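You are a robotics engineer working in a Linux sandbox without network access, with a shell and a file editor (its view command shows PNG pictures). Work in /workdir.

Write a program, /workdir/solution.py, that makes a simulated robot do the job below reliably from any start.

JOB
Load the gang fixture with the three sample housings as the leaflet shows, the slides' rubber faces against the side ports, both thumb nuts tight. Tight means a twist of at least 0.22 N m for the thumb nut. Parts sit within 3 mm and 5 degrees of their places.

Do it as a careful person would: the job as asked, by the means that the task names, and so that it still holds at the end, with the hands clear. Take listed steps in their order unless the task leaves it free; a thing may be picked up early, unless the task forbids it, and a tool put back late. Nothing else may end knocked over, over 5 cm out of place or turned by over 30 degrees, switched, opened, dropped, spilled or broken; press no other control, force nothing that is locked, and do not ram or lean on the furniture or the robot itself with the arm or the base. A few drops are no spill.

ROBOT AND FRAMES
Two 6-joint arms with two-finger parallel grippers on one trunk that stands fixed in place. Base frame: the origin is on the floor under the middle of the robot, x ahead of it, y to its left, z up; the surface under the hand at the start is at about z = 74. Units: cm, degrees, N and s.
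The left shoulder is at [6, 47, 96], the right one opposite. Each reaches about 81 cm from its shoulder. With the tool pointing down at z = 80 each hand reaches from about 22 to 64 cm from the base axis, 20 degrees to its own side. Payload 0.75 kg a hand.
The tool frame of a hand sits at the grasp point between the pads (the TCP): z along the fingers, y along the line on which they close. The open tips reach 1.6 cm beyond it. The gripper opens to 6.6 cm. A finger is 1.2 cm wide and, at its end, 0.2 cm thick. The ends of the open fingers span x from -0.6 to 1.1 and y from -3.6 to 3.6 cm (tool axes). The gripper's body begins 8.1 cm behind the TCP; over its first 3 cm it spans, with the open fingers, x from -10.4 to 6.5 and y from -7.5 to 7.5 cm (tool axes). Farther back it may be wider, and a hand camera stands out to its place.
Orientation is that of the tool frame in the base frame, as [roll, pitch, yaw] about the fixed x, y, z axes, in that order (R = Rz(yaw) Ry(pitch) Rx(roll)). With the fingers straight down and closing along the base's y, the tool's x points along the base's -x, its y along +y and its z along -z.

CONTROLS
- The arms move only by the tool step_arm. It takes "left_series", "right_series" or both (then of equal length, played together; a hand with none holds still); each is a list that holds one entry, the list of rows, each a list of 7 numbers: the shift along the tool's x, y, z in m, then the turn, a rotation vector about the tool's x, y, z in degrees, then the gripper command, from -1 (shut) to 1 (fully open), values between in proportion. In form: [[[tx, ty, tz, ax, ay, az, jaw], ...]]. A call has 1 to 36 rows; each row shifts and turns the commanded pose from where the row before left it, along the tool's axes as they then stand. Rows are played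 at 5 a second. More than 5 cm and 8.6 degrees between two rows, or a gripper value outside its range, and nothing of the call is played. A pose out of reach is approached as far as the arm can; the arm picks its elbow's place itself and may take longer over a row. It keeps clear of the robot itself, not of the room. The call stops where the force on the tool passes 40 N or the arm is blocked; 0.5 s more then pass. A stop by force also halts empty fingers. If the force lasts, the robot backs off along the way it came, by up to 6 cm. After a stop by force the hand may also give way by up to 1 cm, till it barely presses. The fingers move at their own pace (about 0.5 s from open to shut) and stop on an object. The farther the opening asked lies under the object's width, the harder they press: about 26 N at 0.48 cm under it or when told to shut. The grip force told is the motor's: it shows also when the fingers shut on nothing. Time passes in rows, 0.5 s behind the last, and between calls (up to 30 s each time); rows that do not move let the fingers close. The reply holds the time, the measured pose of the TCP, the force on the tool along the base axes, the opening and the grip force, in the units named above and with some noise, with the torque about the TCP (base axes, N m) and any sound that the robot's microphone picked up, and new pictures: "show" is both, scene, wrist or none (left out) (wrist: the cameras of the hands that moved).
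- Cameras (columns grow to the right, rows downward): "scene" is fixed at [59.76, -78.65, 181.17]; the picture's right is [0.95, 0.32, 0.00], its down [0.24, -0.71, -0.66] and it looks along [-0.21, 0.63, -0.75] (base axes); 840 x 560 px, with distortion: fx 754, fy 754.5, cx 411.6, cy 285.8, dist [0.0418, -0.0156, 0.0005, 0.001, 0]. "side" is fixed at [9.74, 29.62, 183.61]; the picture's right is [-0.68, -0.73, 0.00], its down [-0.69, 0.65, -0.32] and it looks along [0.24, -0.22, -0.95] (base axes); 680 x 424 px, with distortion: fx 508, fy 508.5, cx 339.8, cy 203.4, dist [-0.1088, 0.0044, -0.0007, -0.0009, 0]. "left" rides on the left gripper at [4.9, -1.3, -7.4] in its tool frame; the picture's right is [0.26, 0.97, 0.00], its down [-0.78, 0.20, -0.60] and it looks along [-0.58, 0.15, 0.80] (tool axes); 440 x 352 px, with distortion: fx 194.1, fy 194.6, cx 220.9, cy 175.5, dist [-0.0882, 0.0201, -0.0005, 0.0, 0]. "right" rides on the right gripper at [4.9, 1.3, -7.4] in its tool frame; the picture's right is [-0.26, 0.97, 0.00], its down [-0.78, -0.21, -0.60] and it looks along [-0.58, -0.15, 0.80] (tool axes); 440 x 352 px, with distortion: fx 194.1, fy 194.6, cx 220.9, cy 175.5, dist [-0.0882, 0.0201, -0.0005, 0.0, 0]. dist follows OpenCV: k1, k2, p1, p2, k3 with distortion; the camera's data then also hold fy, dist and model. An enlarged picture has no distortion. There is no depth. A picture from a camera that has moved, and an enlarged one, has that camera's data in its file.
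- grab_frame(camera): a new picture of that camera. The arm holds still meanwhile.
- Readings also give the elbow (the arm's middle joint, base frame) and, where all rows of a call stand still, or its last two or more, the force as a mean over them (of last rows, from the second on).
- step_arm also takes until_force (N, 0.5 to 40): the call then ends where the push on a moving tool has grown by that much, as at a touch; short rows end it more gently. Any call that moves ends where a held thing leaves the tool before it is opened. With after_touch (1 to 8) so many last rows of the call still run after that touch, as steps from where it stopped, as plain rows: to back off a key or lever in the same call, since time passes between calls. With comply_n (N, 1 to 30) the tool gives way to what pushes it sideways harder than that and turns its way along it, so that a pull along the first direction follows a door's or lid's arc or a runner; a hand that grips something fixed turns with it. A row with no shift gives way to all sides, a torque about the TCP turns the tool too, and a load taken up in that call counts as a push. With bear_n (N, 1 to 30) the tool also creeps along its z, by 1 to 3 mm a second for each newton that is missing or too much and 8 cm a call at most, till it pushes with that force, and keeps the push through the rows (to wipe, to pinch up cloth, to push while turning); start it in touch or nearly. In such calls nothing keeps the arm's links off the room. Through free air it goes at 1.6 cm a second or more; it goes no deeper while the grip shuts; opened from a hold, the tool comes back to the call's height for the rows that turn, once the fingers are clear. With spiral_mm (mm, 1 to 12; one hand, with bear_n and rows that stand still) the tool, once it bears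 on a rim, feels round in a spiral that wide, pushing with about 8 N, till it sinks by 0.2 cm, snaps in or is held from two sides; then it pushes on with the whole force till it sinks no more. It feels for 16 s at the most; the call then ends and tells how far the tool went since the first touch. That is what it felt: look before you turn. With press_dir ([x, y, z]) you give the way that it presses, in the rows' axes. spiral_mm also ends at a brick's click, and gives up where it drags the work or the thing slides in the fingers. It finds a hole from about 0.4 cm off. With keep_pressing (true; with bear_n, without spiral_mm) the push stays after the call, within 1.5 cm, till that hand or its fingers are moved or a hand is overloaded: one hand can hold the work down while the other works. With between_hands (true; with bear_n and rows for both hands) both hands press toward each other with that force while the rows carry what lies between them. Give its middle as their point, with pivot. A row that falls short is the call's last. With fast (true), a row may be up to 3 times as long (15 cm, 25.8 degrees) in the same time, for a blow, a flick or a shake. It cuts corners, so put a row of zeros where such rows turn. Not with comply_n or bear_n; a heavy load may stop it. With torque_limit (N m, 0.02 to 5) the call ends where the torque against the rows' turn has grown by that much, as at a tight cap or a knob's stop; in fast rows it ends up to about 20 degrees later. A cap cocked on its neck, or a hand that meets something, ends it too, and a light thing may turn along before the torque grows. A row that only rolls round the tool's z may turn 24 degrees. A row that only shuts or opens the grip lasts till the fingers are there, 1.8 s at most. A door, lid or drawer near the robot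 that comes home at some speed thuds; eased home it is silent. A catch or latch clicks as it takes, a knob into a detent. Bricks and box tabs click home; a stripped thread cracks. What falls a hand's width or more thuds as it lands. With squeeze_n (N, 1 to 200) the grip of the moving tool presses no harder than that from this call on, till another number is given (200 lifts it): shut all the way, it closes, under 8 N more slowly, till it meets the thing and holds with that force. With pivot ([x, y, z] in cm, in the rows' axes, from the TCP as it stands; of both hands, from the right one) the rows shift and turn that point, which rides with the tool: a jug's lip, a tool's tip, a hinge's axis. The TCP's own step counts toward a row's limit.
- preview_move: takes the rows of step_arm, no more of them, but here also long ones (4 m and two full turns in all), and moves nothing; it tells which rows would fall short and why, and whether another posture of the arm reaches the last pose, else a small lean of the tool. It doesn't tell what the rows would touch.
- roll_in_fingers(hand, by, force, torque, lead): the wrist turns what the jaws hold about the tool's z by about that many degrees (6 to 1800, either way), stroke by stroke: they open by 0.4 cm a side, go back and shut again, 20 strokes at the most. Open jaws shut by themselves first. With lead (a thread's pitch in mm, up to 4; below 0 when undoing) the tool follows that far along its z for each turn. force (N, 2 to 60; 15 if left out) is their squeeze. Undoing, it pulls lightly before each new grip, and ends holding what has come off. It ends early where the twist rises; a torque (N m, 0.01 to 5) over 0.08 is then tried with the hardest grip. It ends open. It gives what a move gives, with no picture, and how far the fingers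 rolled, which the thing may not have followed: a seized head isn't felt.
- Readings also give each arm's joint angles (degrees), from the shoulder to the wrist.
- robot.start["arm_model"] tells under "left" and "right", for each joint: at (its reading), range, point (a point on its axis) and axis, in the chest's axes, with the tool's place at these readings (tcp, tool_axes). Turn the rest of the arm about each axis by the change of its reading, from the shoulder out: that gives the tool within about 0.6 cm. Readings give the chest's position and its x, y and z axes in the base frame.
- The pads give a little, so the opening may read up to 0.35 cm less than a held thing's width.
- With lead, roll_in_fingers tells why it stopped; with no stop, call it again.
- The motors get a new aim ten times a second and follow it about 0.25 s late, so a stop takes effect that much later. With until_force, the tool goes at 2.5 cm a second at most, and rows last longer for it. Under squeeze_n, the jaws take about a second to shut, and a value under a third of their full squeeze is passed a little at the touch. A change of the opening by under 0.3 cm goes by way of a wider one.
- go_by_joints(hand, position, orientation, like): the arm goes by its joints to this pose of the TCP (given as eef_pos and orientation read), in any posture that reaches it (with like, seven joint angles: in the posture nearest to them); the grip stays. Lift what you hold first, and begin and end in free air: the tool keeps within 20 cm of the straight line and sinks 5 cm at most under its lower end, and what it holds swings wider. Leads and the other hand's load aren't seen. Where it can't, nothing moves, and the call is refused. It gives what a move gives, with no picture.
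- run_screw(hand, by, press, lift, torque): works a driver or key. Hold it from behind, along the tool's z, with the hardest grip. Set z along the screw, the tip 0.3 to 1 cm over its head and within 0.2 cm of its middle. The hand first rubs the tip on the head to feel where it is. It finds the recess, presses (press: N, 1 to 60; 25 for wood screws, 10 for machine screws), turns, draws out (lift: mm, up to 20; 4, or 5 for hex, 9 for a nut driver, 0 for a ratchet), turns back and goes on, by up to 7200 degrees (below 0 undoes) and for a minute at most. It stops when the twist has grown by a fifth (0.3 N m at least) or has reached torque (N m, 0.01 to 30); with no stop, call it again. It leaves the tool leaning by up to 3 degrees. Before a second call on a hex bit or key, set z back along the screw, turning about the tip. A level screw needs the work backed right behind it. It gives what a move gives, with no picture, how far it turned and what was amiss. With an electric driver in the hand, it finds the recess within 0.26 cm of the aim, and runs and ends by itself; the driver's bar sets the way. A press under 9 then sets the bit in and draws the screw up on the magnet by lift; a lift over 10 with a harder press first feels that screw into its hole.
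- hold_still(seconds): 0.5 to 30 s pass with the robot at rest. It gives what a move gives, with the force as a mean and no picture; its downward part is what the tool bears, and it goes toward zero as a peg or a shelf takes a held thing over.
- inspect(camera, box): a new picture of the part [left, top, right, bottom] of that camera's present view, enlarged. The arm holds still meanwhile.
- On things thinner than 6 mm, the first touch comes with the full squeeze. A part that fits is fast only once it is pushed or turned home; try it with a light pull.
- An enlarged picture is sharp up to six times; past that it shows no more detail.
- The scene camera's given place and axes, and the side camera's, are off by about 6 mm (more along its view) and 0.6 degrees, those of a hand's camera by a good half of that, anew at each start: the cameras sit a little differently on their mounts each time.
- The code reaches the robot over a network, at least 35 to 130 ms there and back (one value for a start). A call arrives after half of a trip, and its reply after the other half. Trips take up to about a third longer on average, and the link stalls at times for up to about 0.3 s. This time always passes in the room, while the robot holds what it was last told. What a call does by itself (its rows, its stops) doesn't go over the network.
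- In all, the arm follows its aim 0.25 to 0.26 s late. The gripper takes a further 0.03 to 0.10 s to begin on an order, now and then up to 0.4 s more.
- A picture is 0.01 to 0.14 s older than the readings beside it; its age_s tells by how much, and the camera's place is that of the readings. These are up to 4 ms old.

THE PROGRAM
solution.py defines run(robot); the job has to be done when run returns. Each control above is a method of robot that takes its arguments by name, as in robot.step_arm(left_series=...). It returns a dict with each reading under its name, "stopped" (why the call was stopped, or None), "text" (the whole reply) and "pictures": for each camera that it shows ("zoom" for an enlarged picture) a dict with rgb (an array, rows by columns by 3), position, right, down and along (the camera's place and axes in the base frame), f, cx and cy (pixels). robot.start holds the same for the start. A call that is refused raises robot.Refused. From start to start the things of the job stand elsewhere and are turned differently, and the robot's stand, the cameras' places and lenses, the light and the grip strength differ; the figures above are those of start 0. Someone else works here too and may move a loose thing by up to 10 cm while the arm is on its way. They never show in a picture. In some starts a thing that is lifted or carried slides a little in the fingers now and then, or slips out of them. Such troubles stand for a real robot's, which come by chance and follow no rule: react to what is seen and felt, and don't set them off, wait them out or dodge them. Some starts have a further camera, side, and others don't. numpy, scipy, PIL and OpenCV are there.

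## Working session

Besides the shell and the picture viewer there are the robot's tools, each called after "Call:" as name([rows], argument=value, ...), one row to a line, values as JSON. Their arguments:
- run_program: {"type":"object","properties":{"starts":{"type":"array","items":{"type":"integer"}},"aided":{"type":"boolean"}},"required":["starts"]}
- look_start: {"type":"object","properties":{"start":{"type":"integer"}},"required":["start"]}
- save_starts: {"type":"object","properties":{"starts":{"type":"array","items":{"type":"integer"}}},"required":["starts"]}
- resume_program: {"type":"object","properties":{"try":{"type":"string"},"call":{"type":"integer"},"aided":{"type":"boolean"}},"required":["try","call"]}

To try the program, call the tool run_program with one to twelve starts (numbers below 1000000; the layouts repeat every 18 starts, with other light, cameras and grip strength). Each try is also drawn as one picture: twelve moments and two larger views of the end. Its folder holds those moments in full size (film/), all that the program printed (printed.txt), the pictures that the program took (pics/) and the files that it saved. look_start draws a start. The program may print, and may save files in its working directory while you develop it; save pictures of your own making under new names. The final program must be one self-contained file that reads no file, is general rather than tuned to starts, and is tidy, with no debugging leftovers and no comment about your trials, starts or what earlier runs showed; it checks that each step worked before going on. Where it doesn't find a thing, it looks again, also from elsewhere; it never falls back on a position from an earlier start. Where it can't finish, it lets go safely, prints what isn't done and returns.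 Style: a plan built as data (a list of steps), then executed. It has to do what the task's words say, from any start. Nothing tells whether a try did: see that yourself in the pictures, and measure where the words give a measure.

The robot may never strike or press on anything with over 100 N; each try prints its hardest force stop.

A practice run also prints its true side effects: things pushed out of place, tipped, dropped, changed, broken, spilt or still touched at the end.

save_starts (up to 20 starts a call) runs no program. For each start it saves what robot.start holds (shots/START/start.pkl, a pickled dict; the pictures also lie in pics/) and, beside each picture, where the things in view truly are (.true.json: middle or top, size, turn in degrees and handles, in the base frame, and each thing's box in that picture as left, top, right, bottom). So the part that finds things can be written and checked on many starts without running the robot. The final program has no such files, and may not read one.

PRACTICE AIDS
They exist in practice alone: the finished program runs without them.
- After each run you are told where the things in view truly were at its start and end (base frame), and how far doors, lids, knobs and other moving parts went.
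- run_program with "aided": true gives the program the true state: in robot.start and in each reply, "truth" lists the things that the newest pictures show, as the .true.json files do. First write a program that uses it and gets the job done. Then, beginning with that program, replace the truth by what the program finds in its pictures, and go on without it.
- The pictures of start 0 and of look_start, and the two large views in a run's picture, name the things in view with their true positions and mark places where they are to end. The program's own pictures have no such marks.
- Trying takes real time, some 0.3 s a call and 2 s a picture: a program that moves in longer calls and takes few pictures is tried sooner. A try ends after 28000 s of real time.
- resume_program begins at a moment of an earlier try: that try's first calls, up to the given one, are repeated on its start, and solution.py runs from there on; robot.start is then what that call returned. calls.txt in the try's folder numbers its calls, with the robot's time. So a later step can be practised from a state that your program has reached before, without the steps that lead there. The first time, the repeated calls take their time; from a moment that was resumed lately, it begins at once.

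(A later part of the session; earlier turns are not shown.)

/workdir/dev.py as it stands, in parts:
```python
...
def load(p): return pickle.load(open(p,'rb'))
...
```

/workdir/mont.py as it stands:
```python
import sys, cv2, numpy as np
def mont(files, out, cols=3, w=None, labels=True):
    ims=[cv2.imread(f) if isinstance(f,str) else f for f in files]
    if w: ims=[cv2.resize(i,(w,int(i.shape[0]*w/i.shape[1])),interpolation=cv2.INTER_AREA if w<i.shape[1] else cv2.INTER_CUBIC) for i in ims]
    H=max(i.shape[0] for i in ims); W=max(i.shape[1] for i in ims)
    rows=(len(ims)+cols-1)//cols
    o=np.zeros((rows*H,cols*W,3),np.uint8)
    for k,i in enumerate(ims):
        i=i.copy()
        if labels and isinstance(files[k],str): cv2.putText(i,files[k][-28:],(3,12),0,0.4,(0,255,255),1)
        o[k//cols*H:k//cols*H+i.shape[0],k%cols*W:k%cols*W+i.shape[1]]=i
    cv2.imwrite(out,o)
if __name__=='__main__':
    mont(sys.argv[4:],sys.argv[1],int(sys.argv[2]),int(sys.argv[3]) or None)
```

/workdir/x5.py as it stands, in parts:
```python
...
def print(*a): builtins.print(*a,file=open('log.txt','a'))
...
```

```bash
cd /workdir && cat src/g_plan.py src/h_bench.py src/i_moves.py
```

```text
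# ---------------------------------------------------------------- planning

class Terrain:
    """Height maps of all that stands in the way, widened by about 0.1, 0.7 and 1.9 cm."""

    CELL, LOW, SIZE = 0.2, np.array([-60.0, -66.0]), np.array([520, 690])

    def __init__(self, bulk):
        heights = np.zeros(self.SIZE, np.float32)
        for planes, middle, radius in zip(bulk.planes, bulk.middles, bulk.radii):
            (i, j), (k, m) = self.cells(middle - radius - 0.3), self.cells(middle + radius + 0.3) + 1
            x, y = (self.LOW[axis] + self.CELL * np.arange(*span) for axis, span in enumerate(((i, k), (j, m))))
            top, bottom = np.full((k - i, m - j), np.inf), np.full((k - i, m - j), -np.inf)
            for a, b, c, d in np.unique(planes, axis=0):
                level = (0.1 * np.hypot(a, b) - a * x[:, None] - b * y - d) / (c + 1e-9)
                top, bottom = (np.minimum(top, level), bottom) if c + 1e-9 > 0 else (top, np.maximum(bottom, level))
            heights[i:k, j:m] = np.maximum(heights[i:k, j:m], np.where(top > bottom, top, 0))
        disc = (np.hypot(*np.mgrid[-3:4, -3:4]) < 3.3).astype(np.uint8)
        self.maps = [heights, cv2.dilate(heights, disc), cv2.dilate(heights, disc, iterations=3)]

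    def cells(self, points):
        return np.clip((points[..., :2] - self.LOW) / self.CELL + 0.5, 0, self.SIZE - 1).astype(int)

    def gaps(self, poses, points, *widenings):
        """For each widening, how high the points are above the terrain at each pose."""
        points = apply_each(poses, points)
        cells = self.cells(points) @ [self.SIZE[1], 1]
        return [(points[..., 2] - self.maps[k].ravel()[cells]).min(-1) for k in widenings]

    def crowding(self, tools, shape):
        """A cost for how near the gripper comes to things at these poses; infinite where it touches."""
        costs = np.full(len(tools), np.inf)
        free = self.gaps(tools, shape.corners, 0)[0] > -0.02
        tips, near_tips = self.gaps(tools[free], shape.tips, 0, 1)
        body, near_body = self.gaps(tools[free], shape.body, 1, 2)
        costs[free] = np.where((tips > -0.02) & (body > 0.45), 0.5 * (near_tips < -0.02) + np.clip(1.5 - near_body, 0, 1.5), np.inf)
        return costs


def grip_costs(hand, kind, grips, poses, rises, terrain):
    """How hard it is to have a thing in the hand at these poses, by pose, symmetry and grip."""
    tools = np.array(poses)[:, None, None] @ kind.symmetries[:, None] @ np.array([grip.T for grip in grips])
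    costs, widths = np.full(tools.shape[:3], np.inf), np.array([round(grip.width + PLAY, 1) for grip in grips])
    upright = tools[..., 2, 2] < -0.45
    costs[upright] = reach_costs(hand, tools[upright], np.array(rises)[np.nonzero(upright)[0], None])
    for width in set(widths):
        chosen = np.isfinite(costs) & (widths == width)
        costs[chosen] += terrain.crowding(tools[chosen], gripper(hand.sign, width))
    return costs + [grip.cost / 2 for grip in grips]


def reach_costs(hand, tools, rise):
    """How hard it is for the arm to come straight down to these tool poses."""
    q, spare = hand.joints(tools)
    spare = np.minimum(spare, hand.joints(shifted(tools, rise * UP))[1])
    tilt = np.degrees(np.arccos(np.clip(-tools[..., 2, 2], -1, 1)))
    costs = (tilt / 30) ** 2 + 2 * np.exp(-np.maximum(spare, 0) / 5) + (q[..., 3] / 70) ** 2 + (q[..., 5] / 150) ** 2
    return np.where(spare > 0, costs, np.inf)


def free_places(kind, rest, terrain, count):
    """Some poses in which a thing could be set down on the table for a while."""
    yaws = np.arange(0, 360 / len(kind.symmetries) if rest[2, 2] ** 2 > 0.9 else 360, 15)
    spots = grid([[-22, -40], [12, 41]], 1.5)
    poses = pose(spots[:, None], rot_z(yaws)).reshape(-1, 4, 4) @ rest
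    outline = thinned(apply(inverse(rest), apply(rest, kind.surface) * [1, 1, 0]), 1.5)
    order = np.random.default_rng(0).exponential(size=len(poses)) * (1 + (poses[:, 1, 3] / 15) ** 2)
    poses = poses[np.argsort(order)[:8 * count]]
    free = (terrain.gaps(poses, outline, 2)[0] > -0.05) & (apply_each(poses, outline)[..., 0].min(1) > -23.5)
    return poses[free][:count]


def find_route(hand, goal, terrain):
    """A way in joint space to the goal that arches over all that stands between."""
    shape, start = gripper(hand.sign, round(max(hand.width, hand.opening), 1)), hand.q
    points = np.vstack([shape.tips[::3], shape.body])
    if hand.load:
        points = np.vstack([points, apply(hand.load.held, hand.load.kind.surface)])
    share = np.linspace(0, 1, 13 + int(abs(goal - start).max() / 1.5))[:, None]
    line, arch = start + (goal - start) * share ** 2 * (3 - 2 * share), 4 * share * (1 - share)
    lifts = np.outer([2, 5, 9, 14, 20, 28, 38], [0, -1, 0, 0, 1, 0])
    detours = np.random.default_rng(0).normal([0, -25, 20, 0, 5, 0], [20, 15, 20, 15, 20, 30], (60, 6))
    for bends in (lifts, detours):
        ways = np.clip(line + arch * bends[:, None], np.minimum(hand.LOW, line), np.maximum(hand.HIGH, line))
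        tight, wide = terrain.gaps(hand.true_pose(ways), points, 0, 2)
        free = (tight >= np.minimum(0.5, tight[:, [0, -1]].min(1, keepdims=True) - 0.05)).all(1)
        costs = (np.clip(2.5 - wide, 0, 2.5) * arch[:, 0]).mean(1) * 150 + np.linalg.norm(bends, axis=1)
        if free.any():
            return ways[np.where(free, costs, np.inf).argmin()][1:]
    raise Trouble(f"no free way for the {hand.side} arm")


# ---------------------------------------------------------------- the bench as the robot knows it

WALLS = Bulk([box_corners((-60, 45), (61, 70), (0, 90)), box_corners((-60, -12.5), (53, 70), (0, 90))])
UNSURVEYED = Bulk([box_corners((-26, 45), (-66, 60), (0, 15)),
                   np.vstack([box_corners((9, 45), (-45, 45), (0,)), box_corners((24, 45), (-45, 45), (27,))])])
ROBOT_PLATE = Bulk([box_corners((-20, 17.8), (-65, 65), (77, 83.6))])


INVENTORY = {HOUSING: 3, SLIDE: 3, BAR: 1, LEAFLET: 1, SLEEVE: 3, NIPPLE: 3, NUT: 2, NIPPLE_HOLDER: 1}


class Thing:
    def __init__(self, kind, T):
        self.kind, self.T, self.held, self.seat = kind, T, None, None

    @property
    def middle(self):
        return apply(self.T, self.kind.shape.middle)


class Bench:
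    """Keeps track of the things, and moves the hands among them to look."""

    def __init__(self, robot):
        self.hands = [Hand(robot, side) for side in ("left", "right")]
        self.things, self.views, self.surveyed = [Thing(FIXTURE, pose())], [], False
        self.random = np.random.default_rng(1)

    def all(self, kind):
        return [thing for thing in self.things if thing.kind is kind]

    def bulk(self, without=()):
        return sum((thing.kind.shape.bulk.at(thing.T) for thing in self.things if thing not in without), Bulk())

    def room(self):
        return WALLS + ROBOT_PLATE.at(self.hands[0].base())

    def terrain(self, without=(), unknown=True):
        bulk = self.bulk(without) + self.room()
        return Terrain(bulk + UNSURVEYED if unknown and not self.surveyed else bulk)

    def expose(self, views, without=()):
        """Give the views their cameras' true places, and all that may hide something in them."""
        others = self.bulk(without)
        for view in views:
            tool = view.hand.true_pose(view.q)
            view.T, view.blockers = tool @ view.hand.mount, view.hand.fingers(view.width).at(tool) + others
        return views

    def travel(self, hand, goal):
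        """Take a hand through free air to these joint readings, after the other hand has made room."""
        for other in self.hands:
            if other is not hand and abs(other.q - other.rest).max() > 8:
                self.travel_alone(other, other.rest)
        self.travel_alone(hand, goal)

    def travel_alone(self, hand, goal):
        if not hand.in_step:
            hand.synchronise()
        hand.follow(find_route(hand, goal, self.terrain([hand.load])), 3.6)

    def viewpoints(self, hand, lowest):
        """Some random joint readings, with their tool poses, at which the hand looks down from free air."""
        q = self.random.uniform([-75, 2, 30, -55, 22, -130], [75, 55, 120, 55, 112, 130], (20000, 6))
        tools = hand.true_pose(q)
        cameras = tools @ hand.mount
        keep = (abs(tools[:, 2, 3] - lowest - 5) < 5) & (tools[:, 2, 2] < -0.6) & (cameras[:, 2, 2] < -0.55)
        keep &= (abs(tools[:, 1, 3]) < 45) & (tools[:, 0, 3] > -32)
        keep[keep] = self.terrain().gaps(tools[keep], gripper(hand.sign, hand.OPEN).body, 2)[0] > 3
        return q[keep], tools[keep]

    def calibrate(self, hand):
        """Look at the fixture from several sides till the arm's true kinematics are known."""
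        if hand is not self.hands[0]:
            hand.stand = self.hands[0].base()
        views, failures, centre = [], 0, 3 * UP
        for _ in range(24):
            q, tools = self.viewpoints(hand, 28 if len(hand.sightings) < 2 else 20)
            shown = hand.would_see(tools, FIXTURE.probes(pose())[0] * (1.0 if hand.sightings else 1.6)).mean(1)
            J = hand.slopes(q, centre) / np.repeat([0.06, 0.15], 3)[:, None]
            gains = np.linalg.slogdet(np.eye(6) + J @ hand.doubt @ np.swapaxes(J, 1, 2))[1] * bool(hand.sightings)
            gains += 8 * shown - 0.1 * np.linalg.norm(tools[:, :3, 3] - centre, axis=1) - abs(q - hand.q).max(1) / 120
            self.travel(hand, q[gains.argmax()])
            views.append(hand.snap())
            if len(views) == 1:
                hand.learn_mount(views)
            hand.table_colour = table_colour(self.expose(views, self.things))
            if hand.sightings:
                fit = fit_shape(views[-1:], FIXTURE.shape, pose(), hand.spread(hand.q, centre), centre, tries=150)
            else:
                fit = self.first_sighting(views[-1], centre)
            log(hand.side, "calibration view", hand.q, fit.share, fit.count)
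            if fit.share > 0.55 and fit.count > 150:
                hand.sight(views[-1], fit)
                failures = 0
            elif (failures := failures + 1) % 3 == 0:
                hand.sightings = []
                hand.calibrate()
            if len(hand.sightings) == 7:
                hand.learn_mount(views)
                hand.calibrate()
                self.views += views
                return
        raise Trouble(f"the {hand.side} camera does not find the fixture")

    def first_sighting(self, view, centre):
        """Search a whole picture for the fixture: roughly by its dark nests, then by its edges."""
        places = grid([[-20, -25], [20, 25]], 1.0)
        place = places[Evidence(NEST_BLOCK, pose(), [view]).rate(pose(places)).argmax()]
        ray, spread = unit(place + centre - view.eye), np.diag([1, 1, 1, 2, 2, 3.0]) ** 2
        spread[:3, :3] += 4 * np.outer(ray, ray)
        fits = [fit_shape([view], FIXTURE.shape, pose(start), spread, start + centre, tries=200)
                for start in place + grid([[-6, -7.5], [7, 8]], 3.0)]
        return max(fits, key=lambda fit: fit.share * (fit.count > 150))

    def scan(self, hand, area, count, earlier=()):
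        """Take pictures of an area of the table, each of what the ones before have shown least."""
        points = grid(area, max(1.5, np.ptp(area, axis=0).max() / 18))
        points = (points + UP)[self.terrain(unknown=False).gaps(pose(points), UP[None], 0)[0] > -0.5]
        views, tried = list(earlier), np.zeros(len(points))
        for _ in range(count):
            seen = sum(view.sees(points) * nearness(view.eye, points) for view in self.expose(views))
            q, tools = (part[:600] for part in self.viewpoints(hand, 19))
            shown = hand.would_see(tools, points) * nearness((tools @ hand.mount)[:, None, :3, 3], points)
            best = (shown @ np.exp(-seen - tried) * (1 - abs(q - hand.q).max(1) / 600)).argmax()
            self.travel(hand, q[best])
            views.append(hand.snap())
            tried += shown[best] / 2
        return views[len(earlier):]

    def survey(self):
        """Look over the table, again and from elsewhere if need be, till all things on it are known."""
        for _ in range(3):
            for hand in self.hands:
                half = np.array([[-24.0, -10], [24, 50]]) * [1, -hand.sign]
                self.views += self.scan(hand, np.sort(half, axis=0), 5, self.views)
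            for kind, count in INVENTORY.items():
                area = [[10, -20], [32, 20]] if kind is LEAFLET else WORK_AREA
                while len(self.all(kind)) < count:
                    T = recognise(kind, area, self.expose(self.views), self.bulk())
                    if T is None:
                        break
                    self.things.append(Thing(kind, T))
            missing = [kind for kind, count in INVENTORY.items() if len(self.all(kind)) < count]
            if not missing:
                break
        if any(kind.grips for kind in missing):
            raise Trouble("not all found: " + ", ".join(kind.name for kind in missing))
        for slide in self.all(SLIDE):
            self.find_rubber(slide, self.views)
        slides = np.array([slide.T for slide in self.all(SLIDE)])
        self.things.append(Thing(SLIDE_HOLDER, pose(slides[:, :3, 3].mean(0) * [1, 1, 0], slides[0, :3, :3])))
        self.surveyed = True

    def find_rubber(self, slide, views):
        self.expose(views, [slide])
        slide.T = max((slide.T, slide.T @ pose(R=rot_z(180))), key=lambda T: rubber_shown(T, views))


# ---------------------------------------------------------------- seats, and the way of a thing to its seat

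class Seat:
    """A place for a thing, on the fixture or on the thing in another seat.

    entry is where the thing lies, relative to that place, when it begins to enter.
    """

    def __init__(self, name, kind, offset, entry, under=None):
        self.name, self.kind, self.offset, self.entry, self.under = name, kind, pose(offset), np.array(entry), under
        self.thing = None

    @property
    def T(self):
        if self.under is None:
            return self.offset
        return (self.under.thing or self.under).T @ self.offset


def fixture_seats():
    seats = []
    for name, y in zip(("left", "middle", "right"), NESTS):
        nest = Seat(f"{name} housing", HOUSING, (-1.56, y, PLATE + 0.6), 1.95 * UP)
        port = Seat(f"{name} sleeve", SLEEVE, PORT - 0.84 * UP, 0.84 * UP, nest)
        seats += [nest, Seat(f"{name} slide", SLIDE, (6.65, y, PLATE + 0.6), (0.1, 0, 8.86)), port,
                  Seat(f"{name} nipple", NIPPLE, 0.64 * UP, 1.21 * UP, port)]
    seats.append(Seat("bar", BAR, (PORT_X, 0, PLATE + 10.9), 2.35 * UP))
    seats += [Seat(f"{name} nut", NUT, (PORT_X, y, STUD_TOP - 0.2), 0.2 * UP) for name, y in zip(("left", "right"), STUDS)]
    return {seat.name: seat for seat in seats}


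class Stop:
    """Where a thing may be let go of, a seat or a place on the table, and what its further way would cost."""

    def __init__(self, T, seat=None, onward=0.0):
        self.T, self.seat, self.onward = T, seat, onward
        self.rise = 0.7 + (seat.entry[2] if seat else 2.5 * (T[2, 3] > 0.3))


def stop_costs(hand, kind, grips, stops, terrain):
    """The cost of each grip at each stop, with the thing turned in the best of its equal ways."""
    costs = grip_costs(hand, kind, grips, [stop.T for stop in stops], [stop.rise for stop in stops], terrain).min(1)
    return np.where(np.outer([bool(stop.seat) for stop in stops], [grip.loose for grip in grips]), np.inf, costs)


def table_stops(kind, rests, terrain):
    return [Stop(T) for rest in rests for T in free_places(kind, rest, terrain, 900 // max(len(kind.symmetries), 2))]


def rate_stops(hands, kind, goals, relays, terrain):
    """Work out what it costs to get from each relay stop, by further ones if need be, to one of the goals."""
    stops = goals + relays
    costs = np.hstack([stop_costs(hand, kind, kind.grips, stops, terrain) for hand in hands])
    tolls = np.array([6 + 2 * (kind is SLIDE and not stop.seat) for stop in relays])
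    onward = np.r_[np.zeros(len(goals)), tolls * np.inf]
    for _ in range(3):
        onward[len(goals):] = tolls + (costs + (costs + onward[:, None]).min(0)).min(1)[len(goals):]
    for stop, cost in zip(stops, onward):
        stop.onward = cost
    return [stop for stop in stops if np.isfinite(stop.onward)]


class Carry:
    """The easiest way for a hand to bring a thing, with one of these grips, to one of these stops."""

    def __init__(self, hand, thing, grips, stops, terrain):
        self.hand, self.thing, self.cost, kind = hand, thing, np.inf, thing.kind
        first = np.zeros((1, len(grips)))
        if thing.held is None:
            first = grip_costs(hand, kind, grips, [thing.T], [Stop(thing.T, thing.seat).rise], terrain)[0]
        usable = np.nonzero(np.isfinite(first.min(0)))[0]
        if len(usable) and stops:
            costs = stop_costs(hand, kind, [grips[g] for g in usable], stops, terrain)
            costs += first.min(0)[usable] + [[stop.onward] for stop in stops]
            stop, g = np.unravel_index(costs.argmin(), costs.shape)
            self.cost, self.stop, self.grip = costs.min(), stops[stop], grips[usable[g]]
            self.pick = thing.T @ kind.symmetries[first[:, usable[g]].argmin()] @ self.grip.T
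            last = grip_costs(hand, kind, [self.grip], [self.stop.T], [self.stop.rise], terrain)
            self.target = self.stop.T @ kind.symmetries[last.argmin()]


def easiest(carries):
    return min(carries, key=lambda carry: carry.cost)
```

```bash
cd /workdir && cat t25.py dev.py; ls runs; ls shots | head -30
```

```text
from dev import *
import sys, dev
dev.log=lambda *a:0
def tilt(T): return angle_between(T[:3,2],-UP)
ORDER=[HOUSING,SLIDE,SLEEVE,NIPPLE,BAR,NUT]
def plan(b,things,goal,S):
    kind=goal.kind; ter={t:b.terrain([t]) for t in things}; stops=[Stop(goal.T,goal)]
    c=easiest(Carry(h,t,kind.grips,stops,ter[t]) for t in things for h in b.hands)
    if c.cost>9:
        T=ter[things[0]] if len(things)==1 else b.terrain()
        spare=[Stop(x.T,x) for x in S.values() if x.kind is kind and x is not goal and not x.thing and kind is not NUT]
        rests=kind.rests[:1+any(t.T[2,2]<.9 for t in things)]
        stops=rate_stops(b.hands,kind,stops,spare+table_stops(kind,rests,T),T)
        c=easiest(Carry(h,t,kind.grips,stops,ter[t]) for t in things for h in b.hands)
    return c
def do(m):
    t=m.thing; txt=f' {m.hand.side[0]}{tilt(m.pick):.0f}'+(f'w{m.grip.width}' if t.kind is SLIDE else '')+(f'c{m.grip.cost:.1f}' if m.grip.cost else '')
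    if t.seat: t.seat.thing=None
    t.T,t.seat=m.target,m.stop.seat
    if t.seat: t.seat.thing=t
    return txt
for s in map(int,sys.argv[1:]):
    b=true_bench(s); S=fixture_seats(); print('== start',s,FIX[s]); n=0; t0=time.time(); line=[]
    for kind in (BAR,SLEEVE,NIPPLE):
        before=ORDER[:ORDER.index(kind)]
        for t in b.all(kind):
            later=Terrain(b.bulk([t]+[x for x in b.things if x.kind in before])+sum((x.kind.shape.bulk.at(x.T) for x in S.values() if x.kind in before),b.room()))
            cl=min(stop_costs(h,kind,kind.grips,[Stop(t.T)],later).min() for h in b.hands)
            if cl>(2.2 if kind is BAR else 5):
                now=b.terrain([t])
                stops=rate_stops(b.hands,kind,[Stop(x.T,x) for x in S.values() if x.kind is kind],table_stops(kind,kind.rests[:1+(t.T[2,2]<.9)],now),later)
                m=easiest(Carry(h,t,kind.grips,[x for x in stops if not x.seat],now) for h in b.hands)
                txt=f'{kind.name}({t.T[0,3]:.0f},{t.T[1,3]:.0f}) later {cl:.1f} now {m.cost:.1f}'
                if np.isfinite(m.cost): txt+=do(m)+f' ({t.T[0,3]:.0f},{t.T[1,3]:.0f},{heading(t.T[:,0]):.0f}°)'; n+=1
                line.append(txt)
    if line: print('   FETCH',' | '.join(line))
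    for kind in ORDER:
        goals=[x for x in S.values() if x.kind is kind]
        if kind is HOUSING or kind is NUT: goals=goals[::-1]
        if kind is SLIDE: goals=[goals[1],goals[0],goals[2]]
        line=[]
        for goal in goals:
            m=plan(b,[t for t in b.all(kind) if not t.seat],goal,S)
            txt=f'{goal.name[:1]}[{m.cost:.1f}]'
            for k in range(5):
                if not np.isfinite(m.cost): txt+=f' ({m.thing.T[0,3]:.0f},{m.thing.T[1,3]:.0f}) FAIL'; m.thing.T=goal.T; m.thing.seat=goal; goal.thing=m.thing; break
                txt+=do(m); n+=1; t=m.thing
                if t.seat is goal: break
                txt+=' '+(t.seat.name.split()[0] if t.seat else f'({t.T[0,3]:.0f},{t.T[1,3]:.0f})')
                m=plan(b,[t],goal,S)
            line.append(txt)
        print('  ',kind.name,' | '.join(line))
    print('   moves',n,round(time.time()-t0),'s')
import os
os.environ['OMP_NUM_THREADS']=os.environ['OPENBLAS_NUM_THREADS']='1'
from scipy.optimize import least_squares
import glob, pickle, json, time
for f in sorted(glob.glob('/workdir/src/[a-z]_*.py')): exec(compile(open(f).read(),f,'exec'))
from mont import mont
def overlay(view,shape,T,k=1,col=(0,255,0),im=None,gamma=0.6,step=2.):
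    if im is None:
        im=(255*(view.rgb/255.)**gamma).astype(np.uint8)[...,::-1].copy()
        im=cv2.resize(im,None,fx=k,fy=k,interpolation=cv2.INTER_CUBIC)
    _,px,_=shape.visible_edges(view,T,step)
    for u in (px+.5)*k-.5:
        im[int(round(u[1]))%im.shape[0],int(round(u[0]))%im.shape[1]]=col
    return im
def load(p): return pickle.load(open(p,'rb'))
np.set_printoptions(precision=2,suppress=True,linewidth=170)
def bundle(make,P,free,items,reaches=(6,4,3,2,2),psig=0.15,step=4.,verbose=True):
    """items: dicts with view,T,sig ; refines P (dict) and the poses."""
    P=dict(P); P00=dict(P)
    for it in items: it.setdefault('T0',it['T'].copy()); it.setdefault('tw',np.zeros(6))
    for reach in reaches:
        S=make(P); Ss=[make({**P,k:P[k]+1e-5}) for k in free]; n=len(free); N=n+6*len(items)
        blocks=[]
        for i,it in enumerate(items):
            v,T=it['view'],it['T']; eye=apply(inverse(T),v.eye); sp=step*v.pixel_size(apply(T,S.middle))*1.00137
            X,D=S.edges(eye,sp); keep=v.inside(v.project(apply(T,X)),3)
            keep[keep]=~S.bulk.hides(eye,X[keep])&~v.blockers.hides(v.eye,apply(T,X[keep]))
            px=v.project(apply(T,X[keep])); nr=unit(v.project(apply(T,(X+.01*D)[keep]))-px)[:,::-1]*[1,-1]
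            J=np.zeros((len(px),n+6))
            for j,Sj in enumerate(Ss):
                Xj=Sj.edges(eye,sp)[0]
                if len(Xj)==len(X): J[:,j]=((v.project(apply(T,Xj[keep]))-px)*nr).sum(1)/1e-5
            for j in range(6): J[:,n+j]=((v.project(apply(twisted(it['T0'],it['tw']+.001*np.eye(6)[j],it['T0'][:3,3]),X[keep]))-px)*nr).sum(1)/.001
            blocks.append((np.r_[:n,n+6*i:n+6*i+6],J,*v.edge_peaks(px,nr,reach+1,1))); v.blurred={}
            if not len(px): blocks.pop()
        pr=np.r_[np.full(n,psig),np.concatenate([it['sig'] for it in items])]**-2.
        cur=np.r_[[P[k]-P00[k] for k in free],np.concatenate([it['tw'] for it in items])]; d=np.zeros(N)
        for width in np.geomspace(.6*reach,.3*reach,4):
            H=np.diag(pr); g=-pr*cur; sh=[]
            for idx,J,off,st in blocks:
                miss=off-(J@d[idx])[:,None]; W=st*np.exp(-.5*(miss/width)**2); b=np.arange(len(J)),W.argmax(1); w=W[b]/(2*width)**2
                H[np.ix_(idx,idx)]+=J.T@(J*w[:,None]); g[idx]+=J.T@(w*off[b]); sh.append(((abs(miss[b])<1.1)&(st[b]>.33)).mean())
            d=np.linalg.solve(H,g)
        for j,k in enumerate(free): P[k]+=d[j]
        for i,it in enumerate(items): it['tw']=it['tw']+d[n+6*i:n+6*i+6]; it['T']=twisted(it['T0'],it['tw'],it['T0'][:3,3]); it['share']=sh[i]
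        if verbose: print(reach,np.mean(sh))
    sd=np.sqrt(np.diag(np.linalg.inv(H)))
    print(', '.join(f'{k}={P[k]:.3f}'+(f'(?{sd[j]:.2f})' if sd[j]>.02 else '') for j,k in enumerate(free)))
    return P
def log(*a): print(*[round(x, 2) if isinstance(x, float) else x for x in a])
KINDS={k.name:k for k in globals().values() if isinstance(k,Kind)}
class FakeRobot:
    def __init__(s,n=0): s.start=load(f'/workdir/shots/{n}/start.pkl')
    def grab_frame(s,camera): return dict(pictures={camera:s.start['pictures'][camera]})
def restore(run,name='state.pkl',cls=None):
    S=load(f'/workdir/runs/{run}/{name}'); b=(cls or Bench)(FakeRobot()); H={h.side:h for h in b.hands}
    for k,d in S['hands'].items(): H[k].__dict__.update(d)
    if run.startswith('016'):
        for h in b.hands: h.stand=shifted(h.stand,0.2*UP)
    for d in S['views']:
        v=View.__new__(View); v.__dict__.update(d); v.hand=H[d['side']]; v.blurred={}; v.blockers=Bulk(); b.views.append(v)
    b.things=[Thing(KINDS[n],T) for n,T,_ in S['things']]; b.extra=S['extra']
    return b
FIX={**{s:(47,11) for s in(0,2,8,9,13,15,16)},**{s:(57,1) for s in(1,3,7,11,14)},5:(52,6),10:(52,6),4:(47,6),6:(47,21),12:(42,6),17:(42,6)}
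NAMES={'sample housing':(HOUSING,180),'blanking slide':(SLIDE,90),'clamp bar':(BAR,90),'sealing sleeve':(SLEEVE,0),'test nipple':(NIPPLE,0),'thumb nut':(NUT,0)}
def true_things(s):
    from vis import truth
    out=[]; F=np.r_[FIX[s%18],74]
    for t in truth(s%18):
        if t['name'] in NAMES:
            k,y=NAMES[t['name']]; T=pose(np.r_[t['centre'][:2],t['foot_top_z'][0]]-F,rot_z(t['yaw']+y))
            if t.get('tilt',0)>45: T=pose(np.r_[t['centre'][:2],74]-F,rot_z(t['yaw']+90))@k.rests[1]
            out.append(Thing(k,T))
    return out
LEAF={1:(12.26,-10.27,3),4:(15.13,13,0),6:(21.8,-10.8,0),9:(20.17,-9.88,-3),13:(20.55,-8.08,1),17:(16.3,1.67,8),0:(16.8,5.2,-2),2:(24.6,-.2,0),3:(16.2,6.2,7),5:(20.2,1.8,-15),7:(18.5,-9.9,3),8:(22.1,8.3,-5),10:(20.3,7.4,-3),11:(24.4,.8,0),12:(21,-2.5,11),14:(21.1,4.8,-8),15:(20.1,4,-2),16:(18,11.4,7)}
def true_bench(s,cls=None):
    s%=18
    b=(cls or Bench)(FakeRobot()); b.surveyed=True
    for h in b.hands: h.stand=pose(-np.r_[FIX[s],74]); h.q=h.rest.copy()
    TT=true_things(s); sl=np.array([t.T for t in TT if t.kind is SLIDE]); L=LEAF[s]
    for t in TT:
        if t.T[2,2]<.5: t.T=twisted(t.T,np.r_[0,0,0,0,0,180.],t.middle)
    b.things+=TT+[Thing(LEAFLET,pose([*L[:2],0],rot_z(L[2]))),Thing(SLIDE_HOLDER,pose(sl[:,:3,3].mean(0)*[1,1,0],sl[0,:3,:3])),Thing(NIPPLE_HOLDER,pose([-1.4,-32.1,0] if s==4 else [2,-33,0]))]
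    return b
001_start0
003_start0
004_start0
004_start1
004_start6
004_start7
005_start1
005_start4
006_start0
006_start2
007_start0
007_start2
008_start2
009_start2
010_start2
011_start20
011_start29
012_start0
012_start1
012_start17
012_start6
013_start1
014_start1
015_start1
016_start1
016_start13
016_start17
016_start4
016_start6
016_start9
017_start0
017_start10
017_start11
017_start12
017_start14
017_start15
017_start16
017_start2
017_start3
017_start5
017_start7
017_start8
018_start6
019_start6
0
1
10
11
12
13
14
15
16
17
2
3
4
5
6
7
8
9
```

```bash
cd /workdir && (timeout 550 python3 t25.py 2 4 7 8 9 10 > tmp/p1.txt 2>&1 & timeout 550 python3 t25.py 11 13 14 15 16 5 > tmp/p2.txt 2>&1; wait); cat tmp/p1.txt tmp/p2.txt
```

```text
== start 2 (47, 11)
   FETCH bar(-14,-10) later 3.3 now 6.3 l0 (-19,-4,180°) | nipple(18,-14) later 6.1 now 17.8 r48c2.0 (-13,5,45°)
   housing r[0.4] l8 | m[0.1] l0 | l[0.5] l8
   slide m[6.3] l42w1.2 | l[8.4] r0w1.2 (-22,-10) l0w1.2 | r[7.4] r48w1.2
   sleeve l[2.8] l28 | m[6.1] r35 | r[2.5] r28
   nipple l[0.5] l10 | m[3.7] r35 | r[1.8] r20
   bar b[0.2] l0
   nut r[8.4] l0 (-20,-12) r1c1.5 | l[0.2] l0
   moves 19 23 s
== start 4 (47, 6)
   FETCH bar(-14,3) later 3.5 now 6.8 l0 (-13,18,165°)
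   housing r[1.4] l16 | m[0.2] l0 | l[0.7] l8
   slide m[8.3] l48w1.2 | l[8.5] r0w1.2 (-18,-7) l8w4.38 | r[4.3] r36w4.38
   sleeve l[0.1] l0 | m[2.6] r28 | r[0.6] r10
   nipple l[6.9] r42 | m[2.6] r28 | r[0.6] r10
   bar b[0.5] l0
   nut r[6.4] l0 (-20,-8) r0 | l[1.2] l0
   moves 18 17 s
== start 7 (57, 1)
   FETCH bar(-16,4) later 2.9 now 14.2 l0 (-19,4,180°)
   housing r[13.9] l30 middle r36 | m[3.2] l30 | l[0.4] l8
   slide m[21.4] r0w1.2 (-14,-14) l52w4.54c5.3 | l[13.7] r0w1.2 (-13,-12) l42w4.38 | r[10.1] r42w4.54c4.3
   sleeve l[9.1] r20 (-13,0) l20 | m[4.2] r35 | r[1.9] r20
   nipple l[5.8] l42 | m[4.0] r35 | r[1.9] r20
   bar b[7.8] l42
   nut r[11.6] l0 (-20,-1) r5c4.5 | l[2.3] l1c1.5
   moves 21 38 s
== start 8 (47, 11)
   FETCH sleeve(16,-5) later inf now inf
   housing r[0.4] l8 | m[0.1] l0 | l[0.4] l8
   slide m[8.9] r0w1.2 (-12,-16) l16w4.38 | l[8.3] r0w1.2 (-20,-14) l0w4.38 | r[7.5] r48w1.2
   sleeve l[6.2] r0 (-20,-8) l0 | m[6.4] r35 | r[inf] (16,-5) FAIL
   nipple l[4.6] l28 | m[4.4] r35 | r[1.7] r20
   bar b[0.5] l8
   nut r[8.4] l0 (-20,-12) r1c1.5 | l[0.3] l0
   moves 18 32 s
== start 9 (47, 11)
   FETCH sleeve(13,-8) later inf now inf | nipple(11,-4) later inf now inf
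   housing r[0.4] l8 | m[0.1] l0 | l[1.4] l16
   slide m[5.2] l36w1.2 | l[8.3] r0w1.2 (-20,-14) l0w4.38 | r[7.5] r48w1.2
   sleeve l[7.6] l42 | m[7.7] r35 | r[inf] (13,-8) FAIL
   nipple l[6.1] r0 (-20,-12) l0 | m[4.1] r35 | r[inf] (11,-4) FAIL
   bar b[1.7] l0
   nut r[8.4] l0 (-20,-12) r1c1.5 | l[0.2] l0
   moves 16 30 s
== start 10 (52, 6)
   FETCH bar(-16,2) later 4.6 now 8.8 l0 (-16,2,180°) | nipple(14,-12) later inf now inf
   housing r[4.0] l30 | m[0.4] l8 | l[0.2] l8
   slide m[10.6] l48w1.2 | l[9.5] r0w1.2 (-20,-13) l23w4.38 | r[8.7] r42w4.38
   sleeve l[0.1] l0 | m[2.2] l20 | r[1.8] r20
   nipple l[6.3] l42 | m[4.1] r35 | r[inf] (14,-12) FAIL
   bar b[2.6] l16
   nut r[8.5] l0 (-20,-6) r1c1.5 | l[0.1] l0
   moves 17 35 s
== start 11 (57, 1)
   FETCH sleeve(14,-19) later 5.0 now inf
   housing r[14.6] l30 middle r36 | m[3.8] l30 | l[2.1] l8
   slide m[21.4] r0w1.2 (-16,-18) l52w4.54c5.3 | l[13.8] r0w1.2 (-13,-12) l42w4.38 | r[8.6] r42w4.38
   sleeve l[9.4] r20 (-13,0) l20 | m[4.3] r35 | r[8.5] r42
   nipple l[8.8] r20 (-13,0) l20 | m[4.1] r35 | r[4.9] r35
   bar b[9.1] l42
   nut r[11.6] l0 (-20,-1) r5c4.5 | l[2.3] l1c1.5
   moves 21 48 s
== start 13 (47, 11)
   FETCH nipple(14,-5) later inf now inf | nipple(15,-10) later inf now inf
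   housing r[0.4] l8 | m[0.1] l0 | l[0.3] l8
   slide m[5.1] l36w1.2 | l[8.8] l42w1.2 | r[7.5] r48w1.2
   sleeve l[0.5] l10 | m[4.5] l35 | r[2.2] r28
   nipple l[6.9] r10 (-18,-18) l10 | m[inf] (14,-5) FAIL | r[inf] (15,-10) FAIL
   bar b[1.7] l0
   nut r[8.4] l0 (-20,-12) r1c1.5 | l[1.4] l0
   moves 15 21 s
== start 14 (57, 1)
   FETCH bar(-14,-2) later 4.5 now 16.1 l16 (-14,17,180°)
   housing r[8.1] l0 (-20,9) r16 | m[3.3] l30 | l[0.5] l8
   slide m[21.4] r0w1.2 (-16,-18) l52w4.54c5.3 | l[13.7] r0w1.2 (-13,-12) l42w4.38 | r[9.6] r42w4.38
   sleeve l[1.2] l20 | m[4.3] r35 | r[1.4] r20
   nipple l[7.1] r0 (-22,-4) l20 | m[4.1] r35 | r[1.3] r20
   bar b[8.3] l42c1.5
   nut r[11.6] l0 (-20,-1) r5c4.5 | l[2.3] l1c1.5
   moves 21 54 s
== start 15 (47, 11)
   FETCH bar(-12,11) later 3.5 now 8.8 l8 (-13,18,165°)
   housing r[0.4] l8 | m[0.4] l0 | l[0.9] l8
   slide m[7.1] l42w1.2 | l[8.3] r0w1.2 (-20,-14) l0w4.38 | r[7.4] r48w1.2
   sleeve l[1.6] l20 | m[6.1] r35 | r[4.5] r35
   nipple l[0.3] l0 | m[3.9] r35 | r[1.6] r20
   bar b[0.4] l0
   nut r[8.6] l10 (-20,-8) r1c1.5 | l[0.5] l0
   moves 18 21 s
== start 16 (47, 11)
   housing r[0.4] l8 | m[0.9] l8 | l[1.8] l23
   slide m[8.8] l48w1.2 | l[8.3] r0w1.2 (-16,-10) l0w4.38 | r[7.4] r48w1.2
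   sleeve l[5.3] l28 | m[6.4] r35 | r[5.4] r35
   nipple l[1.2] l20 | m[2.3] l28 | r[1.7] r20
   bar b[9.3] l7c2.3 (2,35) l0
   nut r[8.6] l10 (-20,-8) r1c1.5 | l[0.9] l0
   moves 18 24 s
== start 5 (52, 6)
   FETCH nipple(12,-8) later inf now inf
   housing r[4.7] l30 | m[0.3] l8 | l[0.3] l8
   slide m[12.2] r0w1.2 (-19,-20) l36w4.38 | l[9.8] r0w1.2 (-20,-14) l23w4.38 | r[8.8] r42w4.38
   sleeve l[6.4] r0 (-22,-12) l10 | m[5.0] r35 | r[1.7] r20
   nipple l[4.4] l35 | m[4.2] r35 | r[inf] (12,-8) FAIL
   bar b[1.1] l16
   nut r[8.4] l0 (-20,-6) r1c1.5 | l[0.1] l0
   moves 18 26 s
```

View /workdir/start0/pics/000_scene.png

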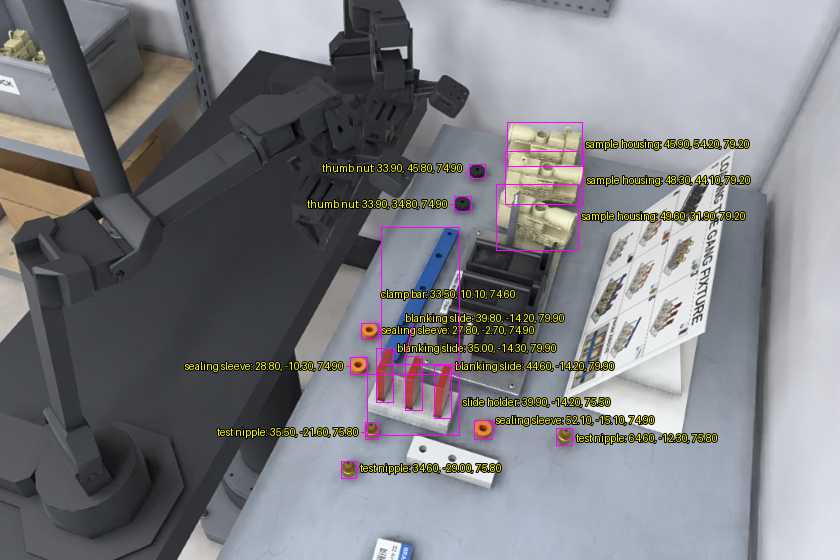

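```bash
cd /workdir
python3 - <<'E'
import json
t=json.load(open('/workdir/shots/0/pics/000_scene.true.json'))
print(type(t)); 
L=t if isinstance(t,list) else t.get('things',t)
for x in L[:30]: print(x)
E
cat runs/019_start6/calls.txt | head -8; ls runs/019_start6; cat x10.py | head -40
```

```text
<class 'dict'>
{'name': 'sample housing', 'centre': [49.6, 31.9, 79.2], 'size': [14.8, 5.2, 10.4], 'yaw': 170.0, 'tilt': 0, 'foot_top_z': [74.0, 84.4], 'box': [496, 184, 578, 250]}
{'name': 'blanking slide', 'centre': [35.0, -14.3, 79.9], 'size': [4.4, 1.3, 10.6], 'yaw': -89.0, 'tilt': 0, 'foot_top_z': [74.6, 85.2], 'box': [376, 348, 393, 402]}
{'name': 'sealing sleeve', 'centre': [27.8, -2.7, 74.9], 'size': [2.8, 2.8, 1.9], 'yaw': -15.0, 'tilt': 0, 'foot_top_z': [74.0, 75.8], 'box': [361, 323, 378, 339]}
{'name': 'test nipple', 'centre': [34.6, -29.0, 75.8], 'size': [2.2, 2.2, 3.7], 'yaw': -110.0, 'tilt': 0, 'foot_top_z': [74.0, 77.7], 'box': [341, 461, 356, 478]}
{'name': 'sample housing', 'centre': [48.3, 44.1, 79.2], 'size': [14.8, 5.2, 10.4], 'yaw': -173.0, 'tilt': 0, 'foot_top_z': [74.0, 84.4], 'box': [505, 151, 583, 204]}
{'name': 'blanking slide', 'centre': [39.8, -14.2, 79.9], 'size': [4.4, 1.3, 10.6], 'yaw': -89.0, 'tilt': 0, 'foot_top_z': [74.6, 85.2], 'box': [405, 356, 422, 410]}
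{'name': 'sealing sleeve', 'centre': [28.8, -10.3, 74.9], 'size': [2.8, 2.8, 1.9], 'yaw': -6.0, 'tilt': 0, 'foot_top_z': [74.0, 75.8], 'box': [350, 357, 367, 374]}
{'name': 'test nipple', 'centre': [64.6, -12.3, 75.8], 'size': [2.2, 2.2, 3.7], 'yaw': 161.0, 'tilt': 0, 'foot_top_z': [74.0, 77.7], 'box': [556, 428, 572, 445]}
{'name': 'sample housing', 'centre': [45.9, 54.2, 79.2], 'size': [14.8, 5.2, 10.4], 'yaw': 1.0, 'tilt': 0, 'foot_top_z': [74.0, 84.4], 'box': [507, 122, 582, 166]}
{'name': 'blanking slide', 'centre': [44.6, -14.2, 79.9], 'size': [4.4, 1.3, 10.6], 'yaw': -89.0, 'tilt': 0, 'foot_top_z': [74.6, 85.2], 'box': [434, 365, 451, 418]}
{'name': 'sealing sleeve', 'centre': [52.1, -15.1, 74.9], 'size': [2.8, 2.8, 1.9], 'yaw': 171.0, 'tilt': 0, 'foot_top_z': [74.0, 75.8], 'box': [474, 420, 492, 439]}
{'name': 'test nipple', 'centre': [35.5, -21.6, 75.8], 'size': [2.2, 2.2, 3.7], 'yaw': 15.0, 'tilt': 0, 'foot_top_z': [74.0, 77.7], 'box': [365, 422, 378, 439]}
{'name': 'clamp bar', 'centre': [33.5, 10.1, 74.6], 'size': [34.0, 3.0, 1.2], 'yaw': -92.0, 'tilt': 0, 'foot_top_z': [74.0, 75.2], 'box': [381, 227, 459, 364]}
{'name': 'thumb nut', 'centre': [33.9, 34.8, 74.9], 'size': [3.4, 3.4, 1.8], 'yaw': -1.0, 'tilt': 0, 'foot_top_z': [74.0, 75.8], 'box': [454, 196, 471, 211]}
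{'name': 'thumb nut', 'centre': [33.9, 45.8, 74.9], 'size': [3.4, 3.4, 1.8], 'yaw': 168.0, 'tilt': 0, 'foot_top_z': [74.0, 75.8], 'box': [469, 164, 485, 178]}
{'name': 'slide holder', 'centre': [39.9, -14.2, 75.5], 'size': [6.4, 13.6, 3.0], 'yaw': -89.0, 'tilt': 0, 'foot_top_z': [74.0, 77.0], 'box': [367, 374, 459, 435]}
1 0.1 s grab_frame
2 0.2 s grab_frame
3 1.4 s go_by_joints
4 6.0 s step_arm
5 6.8 s go_by_joints
6 10.7 s step_arm
7 10.7 s grab_frame
8 23.8 s step_arm
calls.txt
film
film.png
log.txt
pics
printed.txt
solution.py
def run(robot):
    b=Bench(robot); h=b.hands[0]; b.calibrate(h); b.surveyed=True
    b.things.append(Thing(Kind('x',Shape().box((-18,18),(20,50),(0,10.5)),ANY,ANY,ANY),pose()))
    h.opening=0.0; stud=np.array([PORT_X,15.5,STUD_TOP])
    for px,py in [(5.4,-1.3),(6.6,-1.3),(4.3,-1.3),(7.4,-1.3),(5.4,-2.9),(-10.6,0),(-11.6,0),(-9,2.2),(-9,3.2),(-3.4,3),(1.9,6)]:
        R=rot_z(180*(px>3)-heading([-px,py])+180*0)@rot_y(180) if px<3 else rot_z(180-heading([-px,py]))@rot_y(180)
        T=pose(stud-R@[px,py,-3.0],R); q,sp=h.joints(T); sp2=h.joints(shifted(T,-9*UP))[1]
        if min(sp,sp2)<0: log(px,py,'unreachable',q); continue
        b.travel(h,h.joints(shifted(T,4*UP))[0]); h.reach(T,tolerance=.1)
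        try:
            h.glide(shifted(T,-9*UP),np.zeros(3),pace=0.4,until_force=12); why='no touch'
        except Trouble as e: why=str(e)[:90]
        log(px,py,'stud in tool',apply(inverse(h.tool),stud),h.reply['left_contact_force'],why)
        if not h.in_step: h.synchronise()
        h.glide(shifted(T,3*UP),np.zeros(3),pace=2)
```

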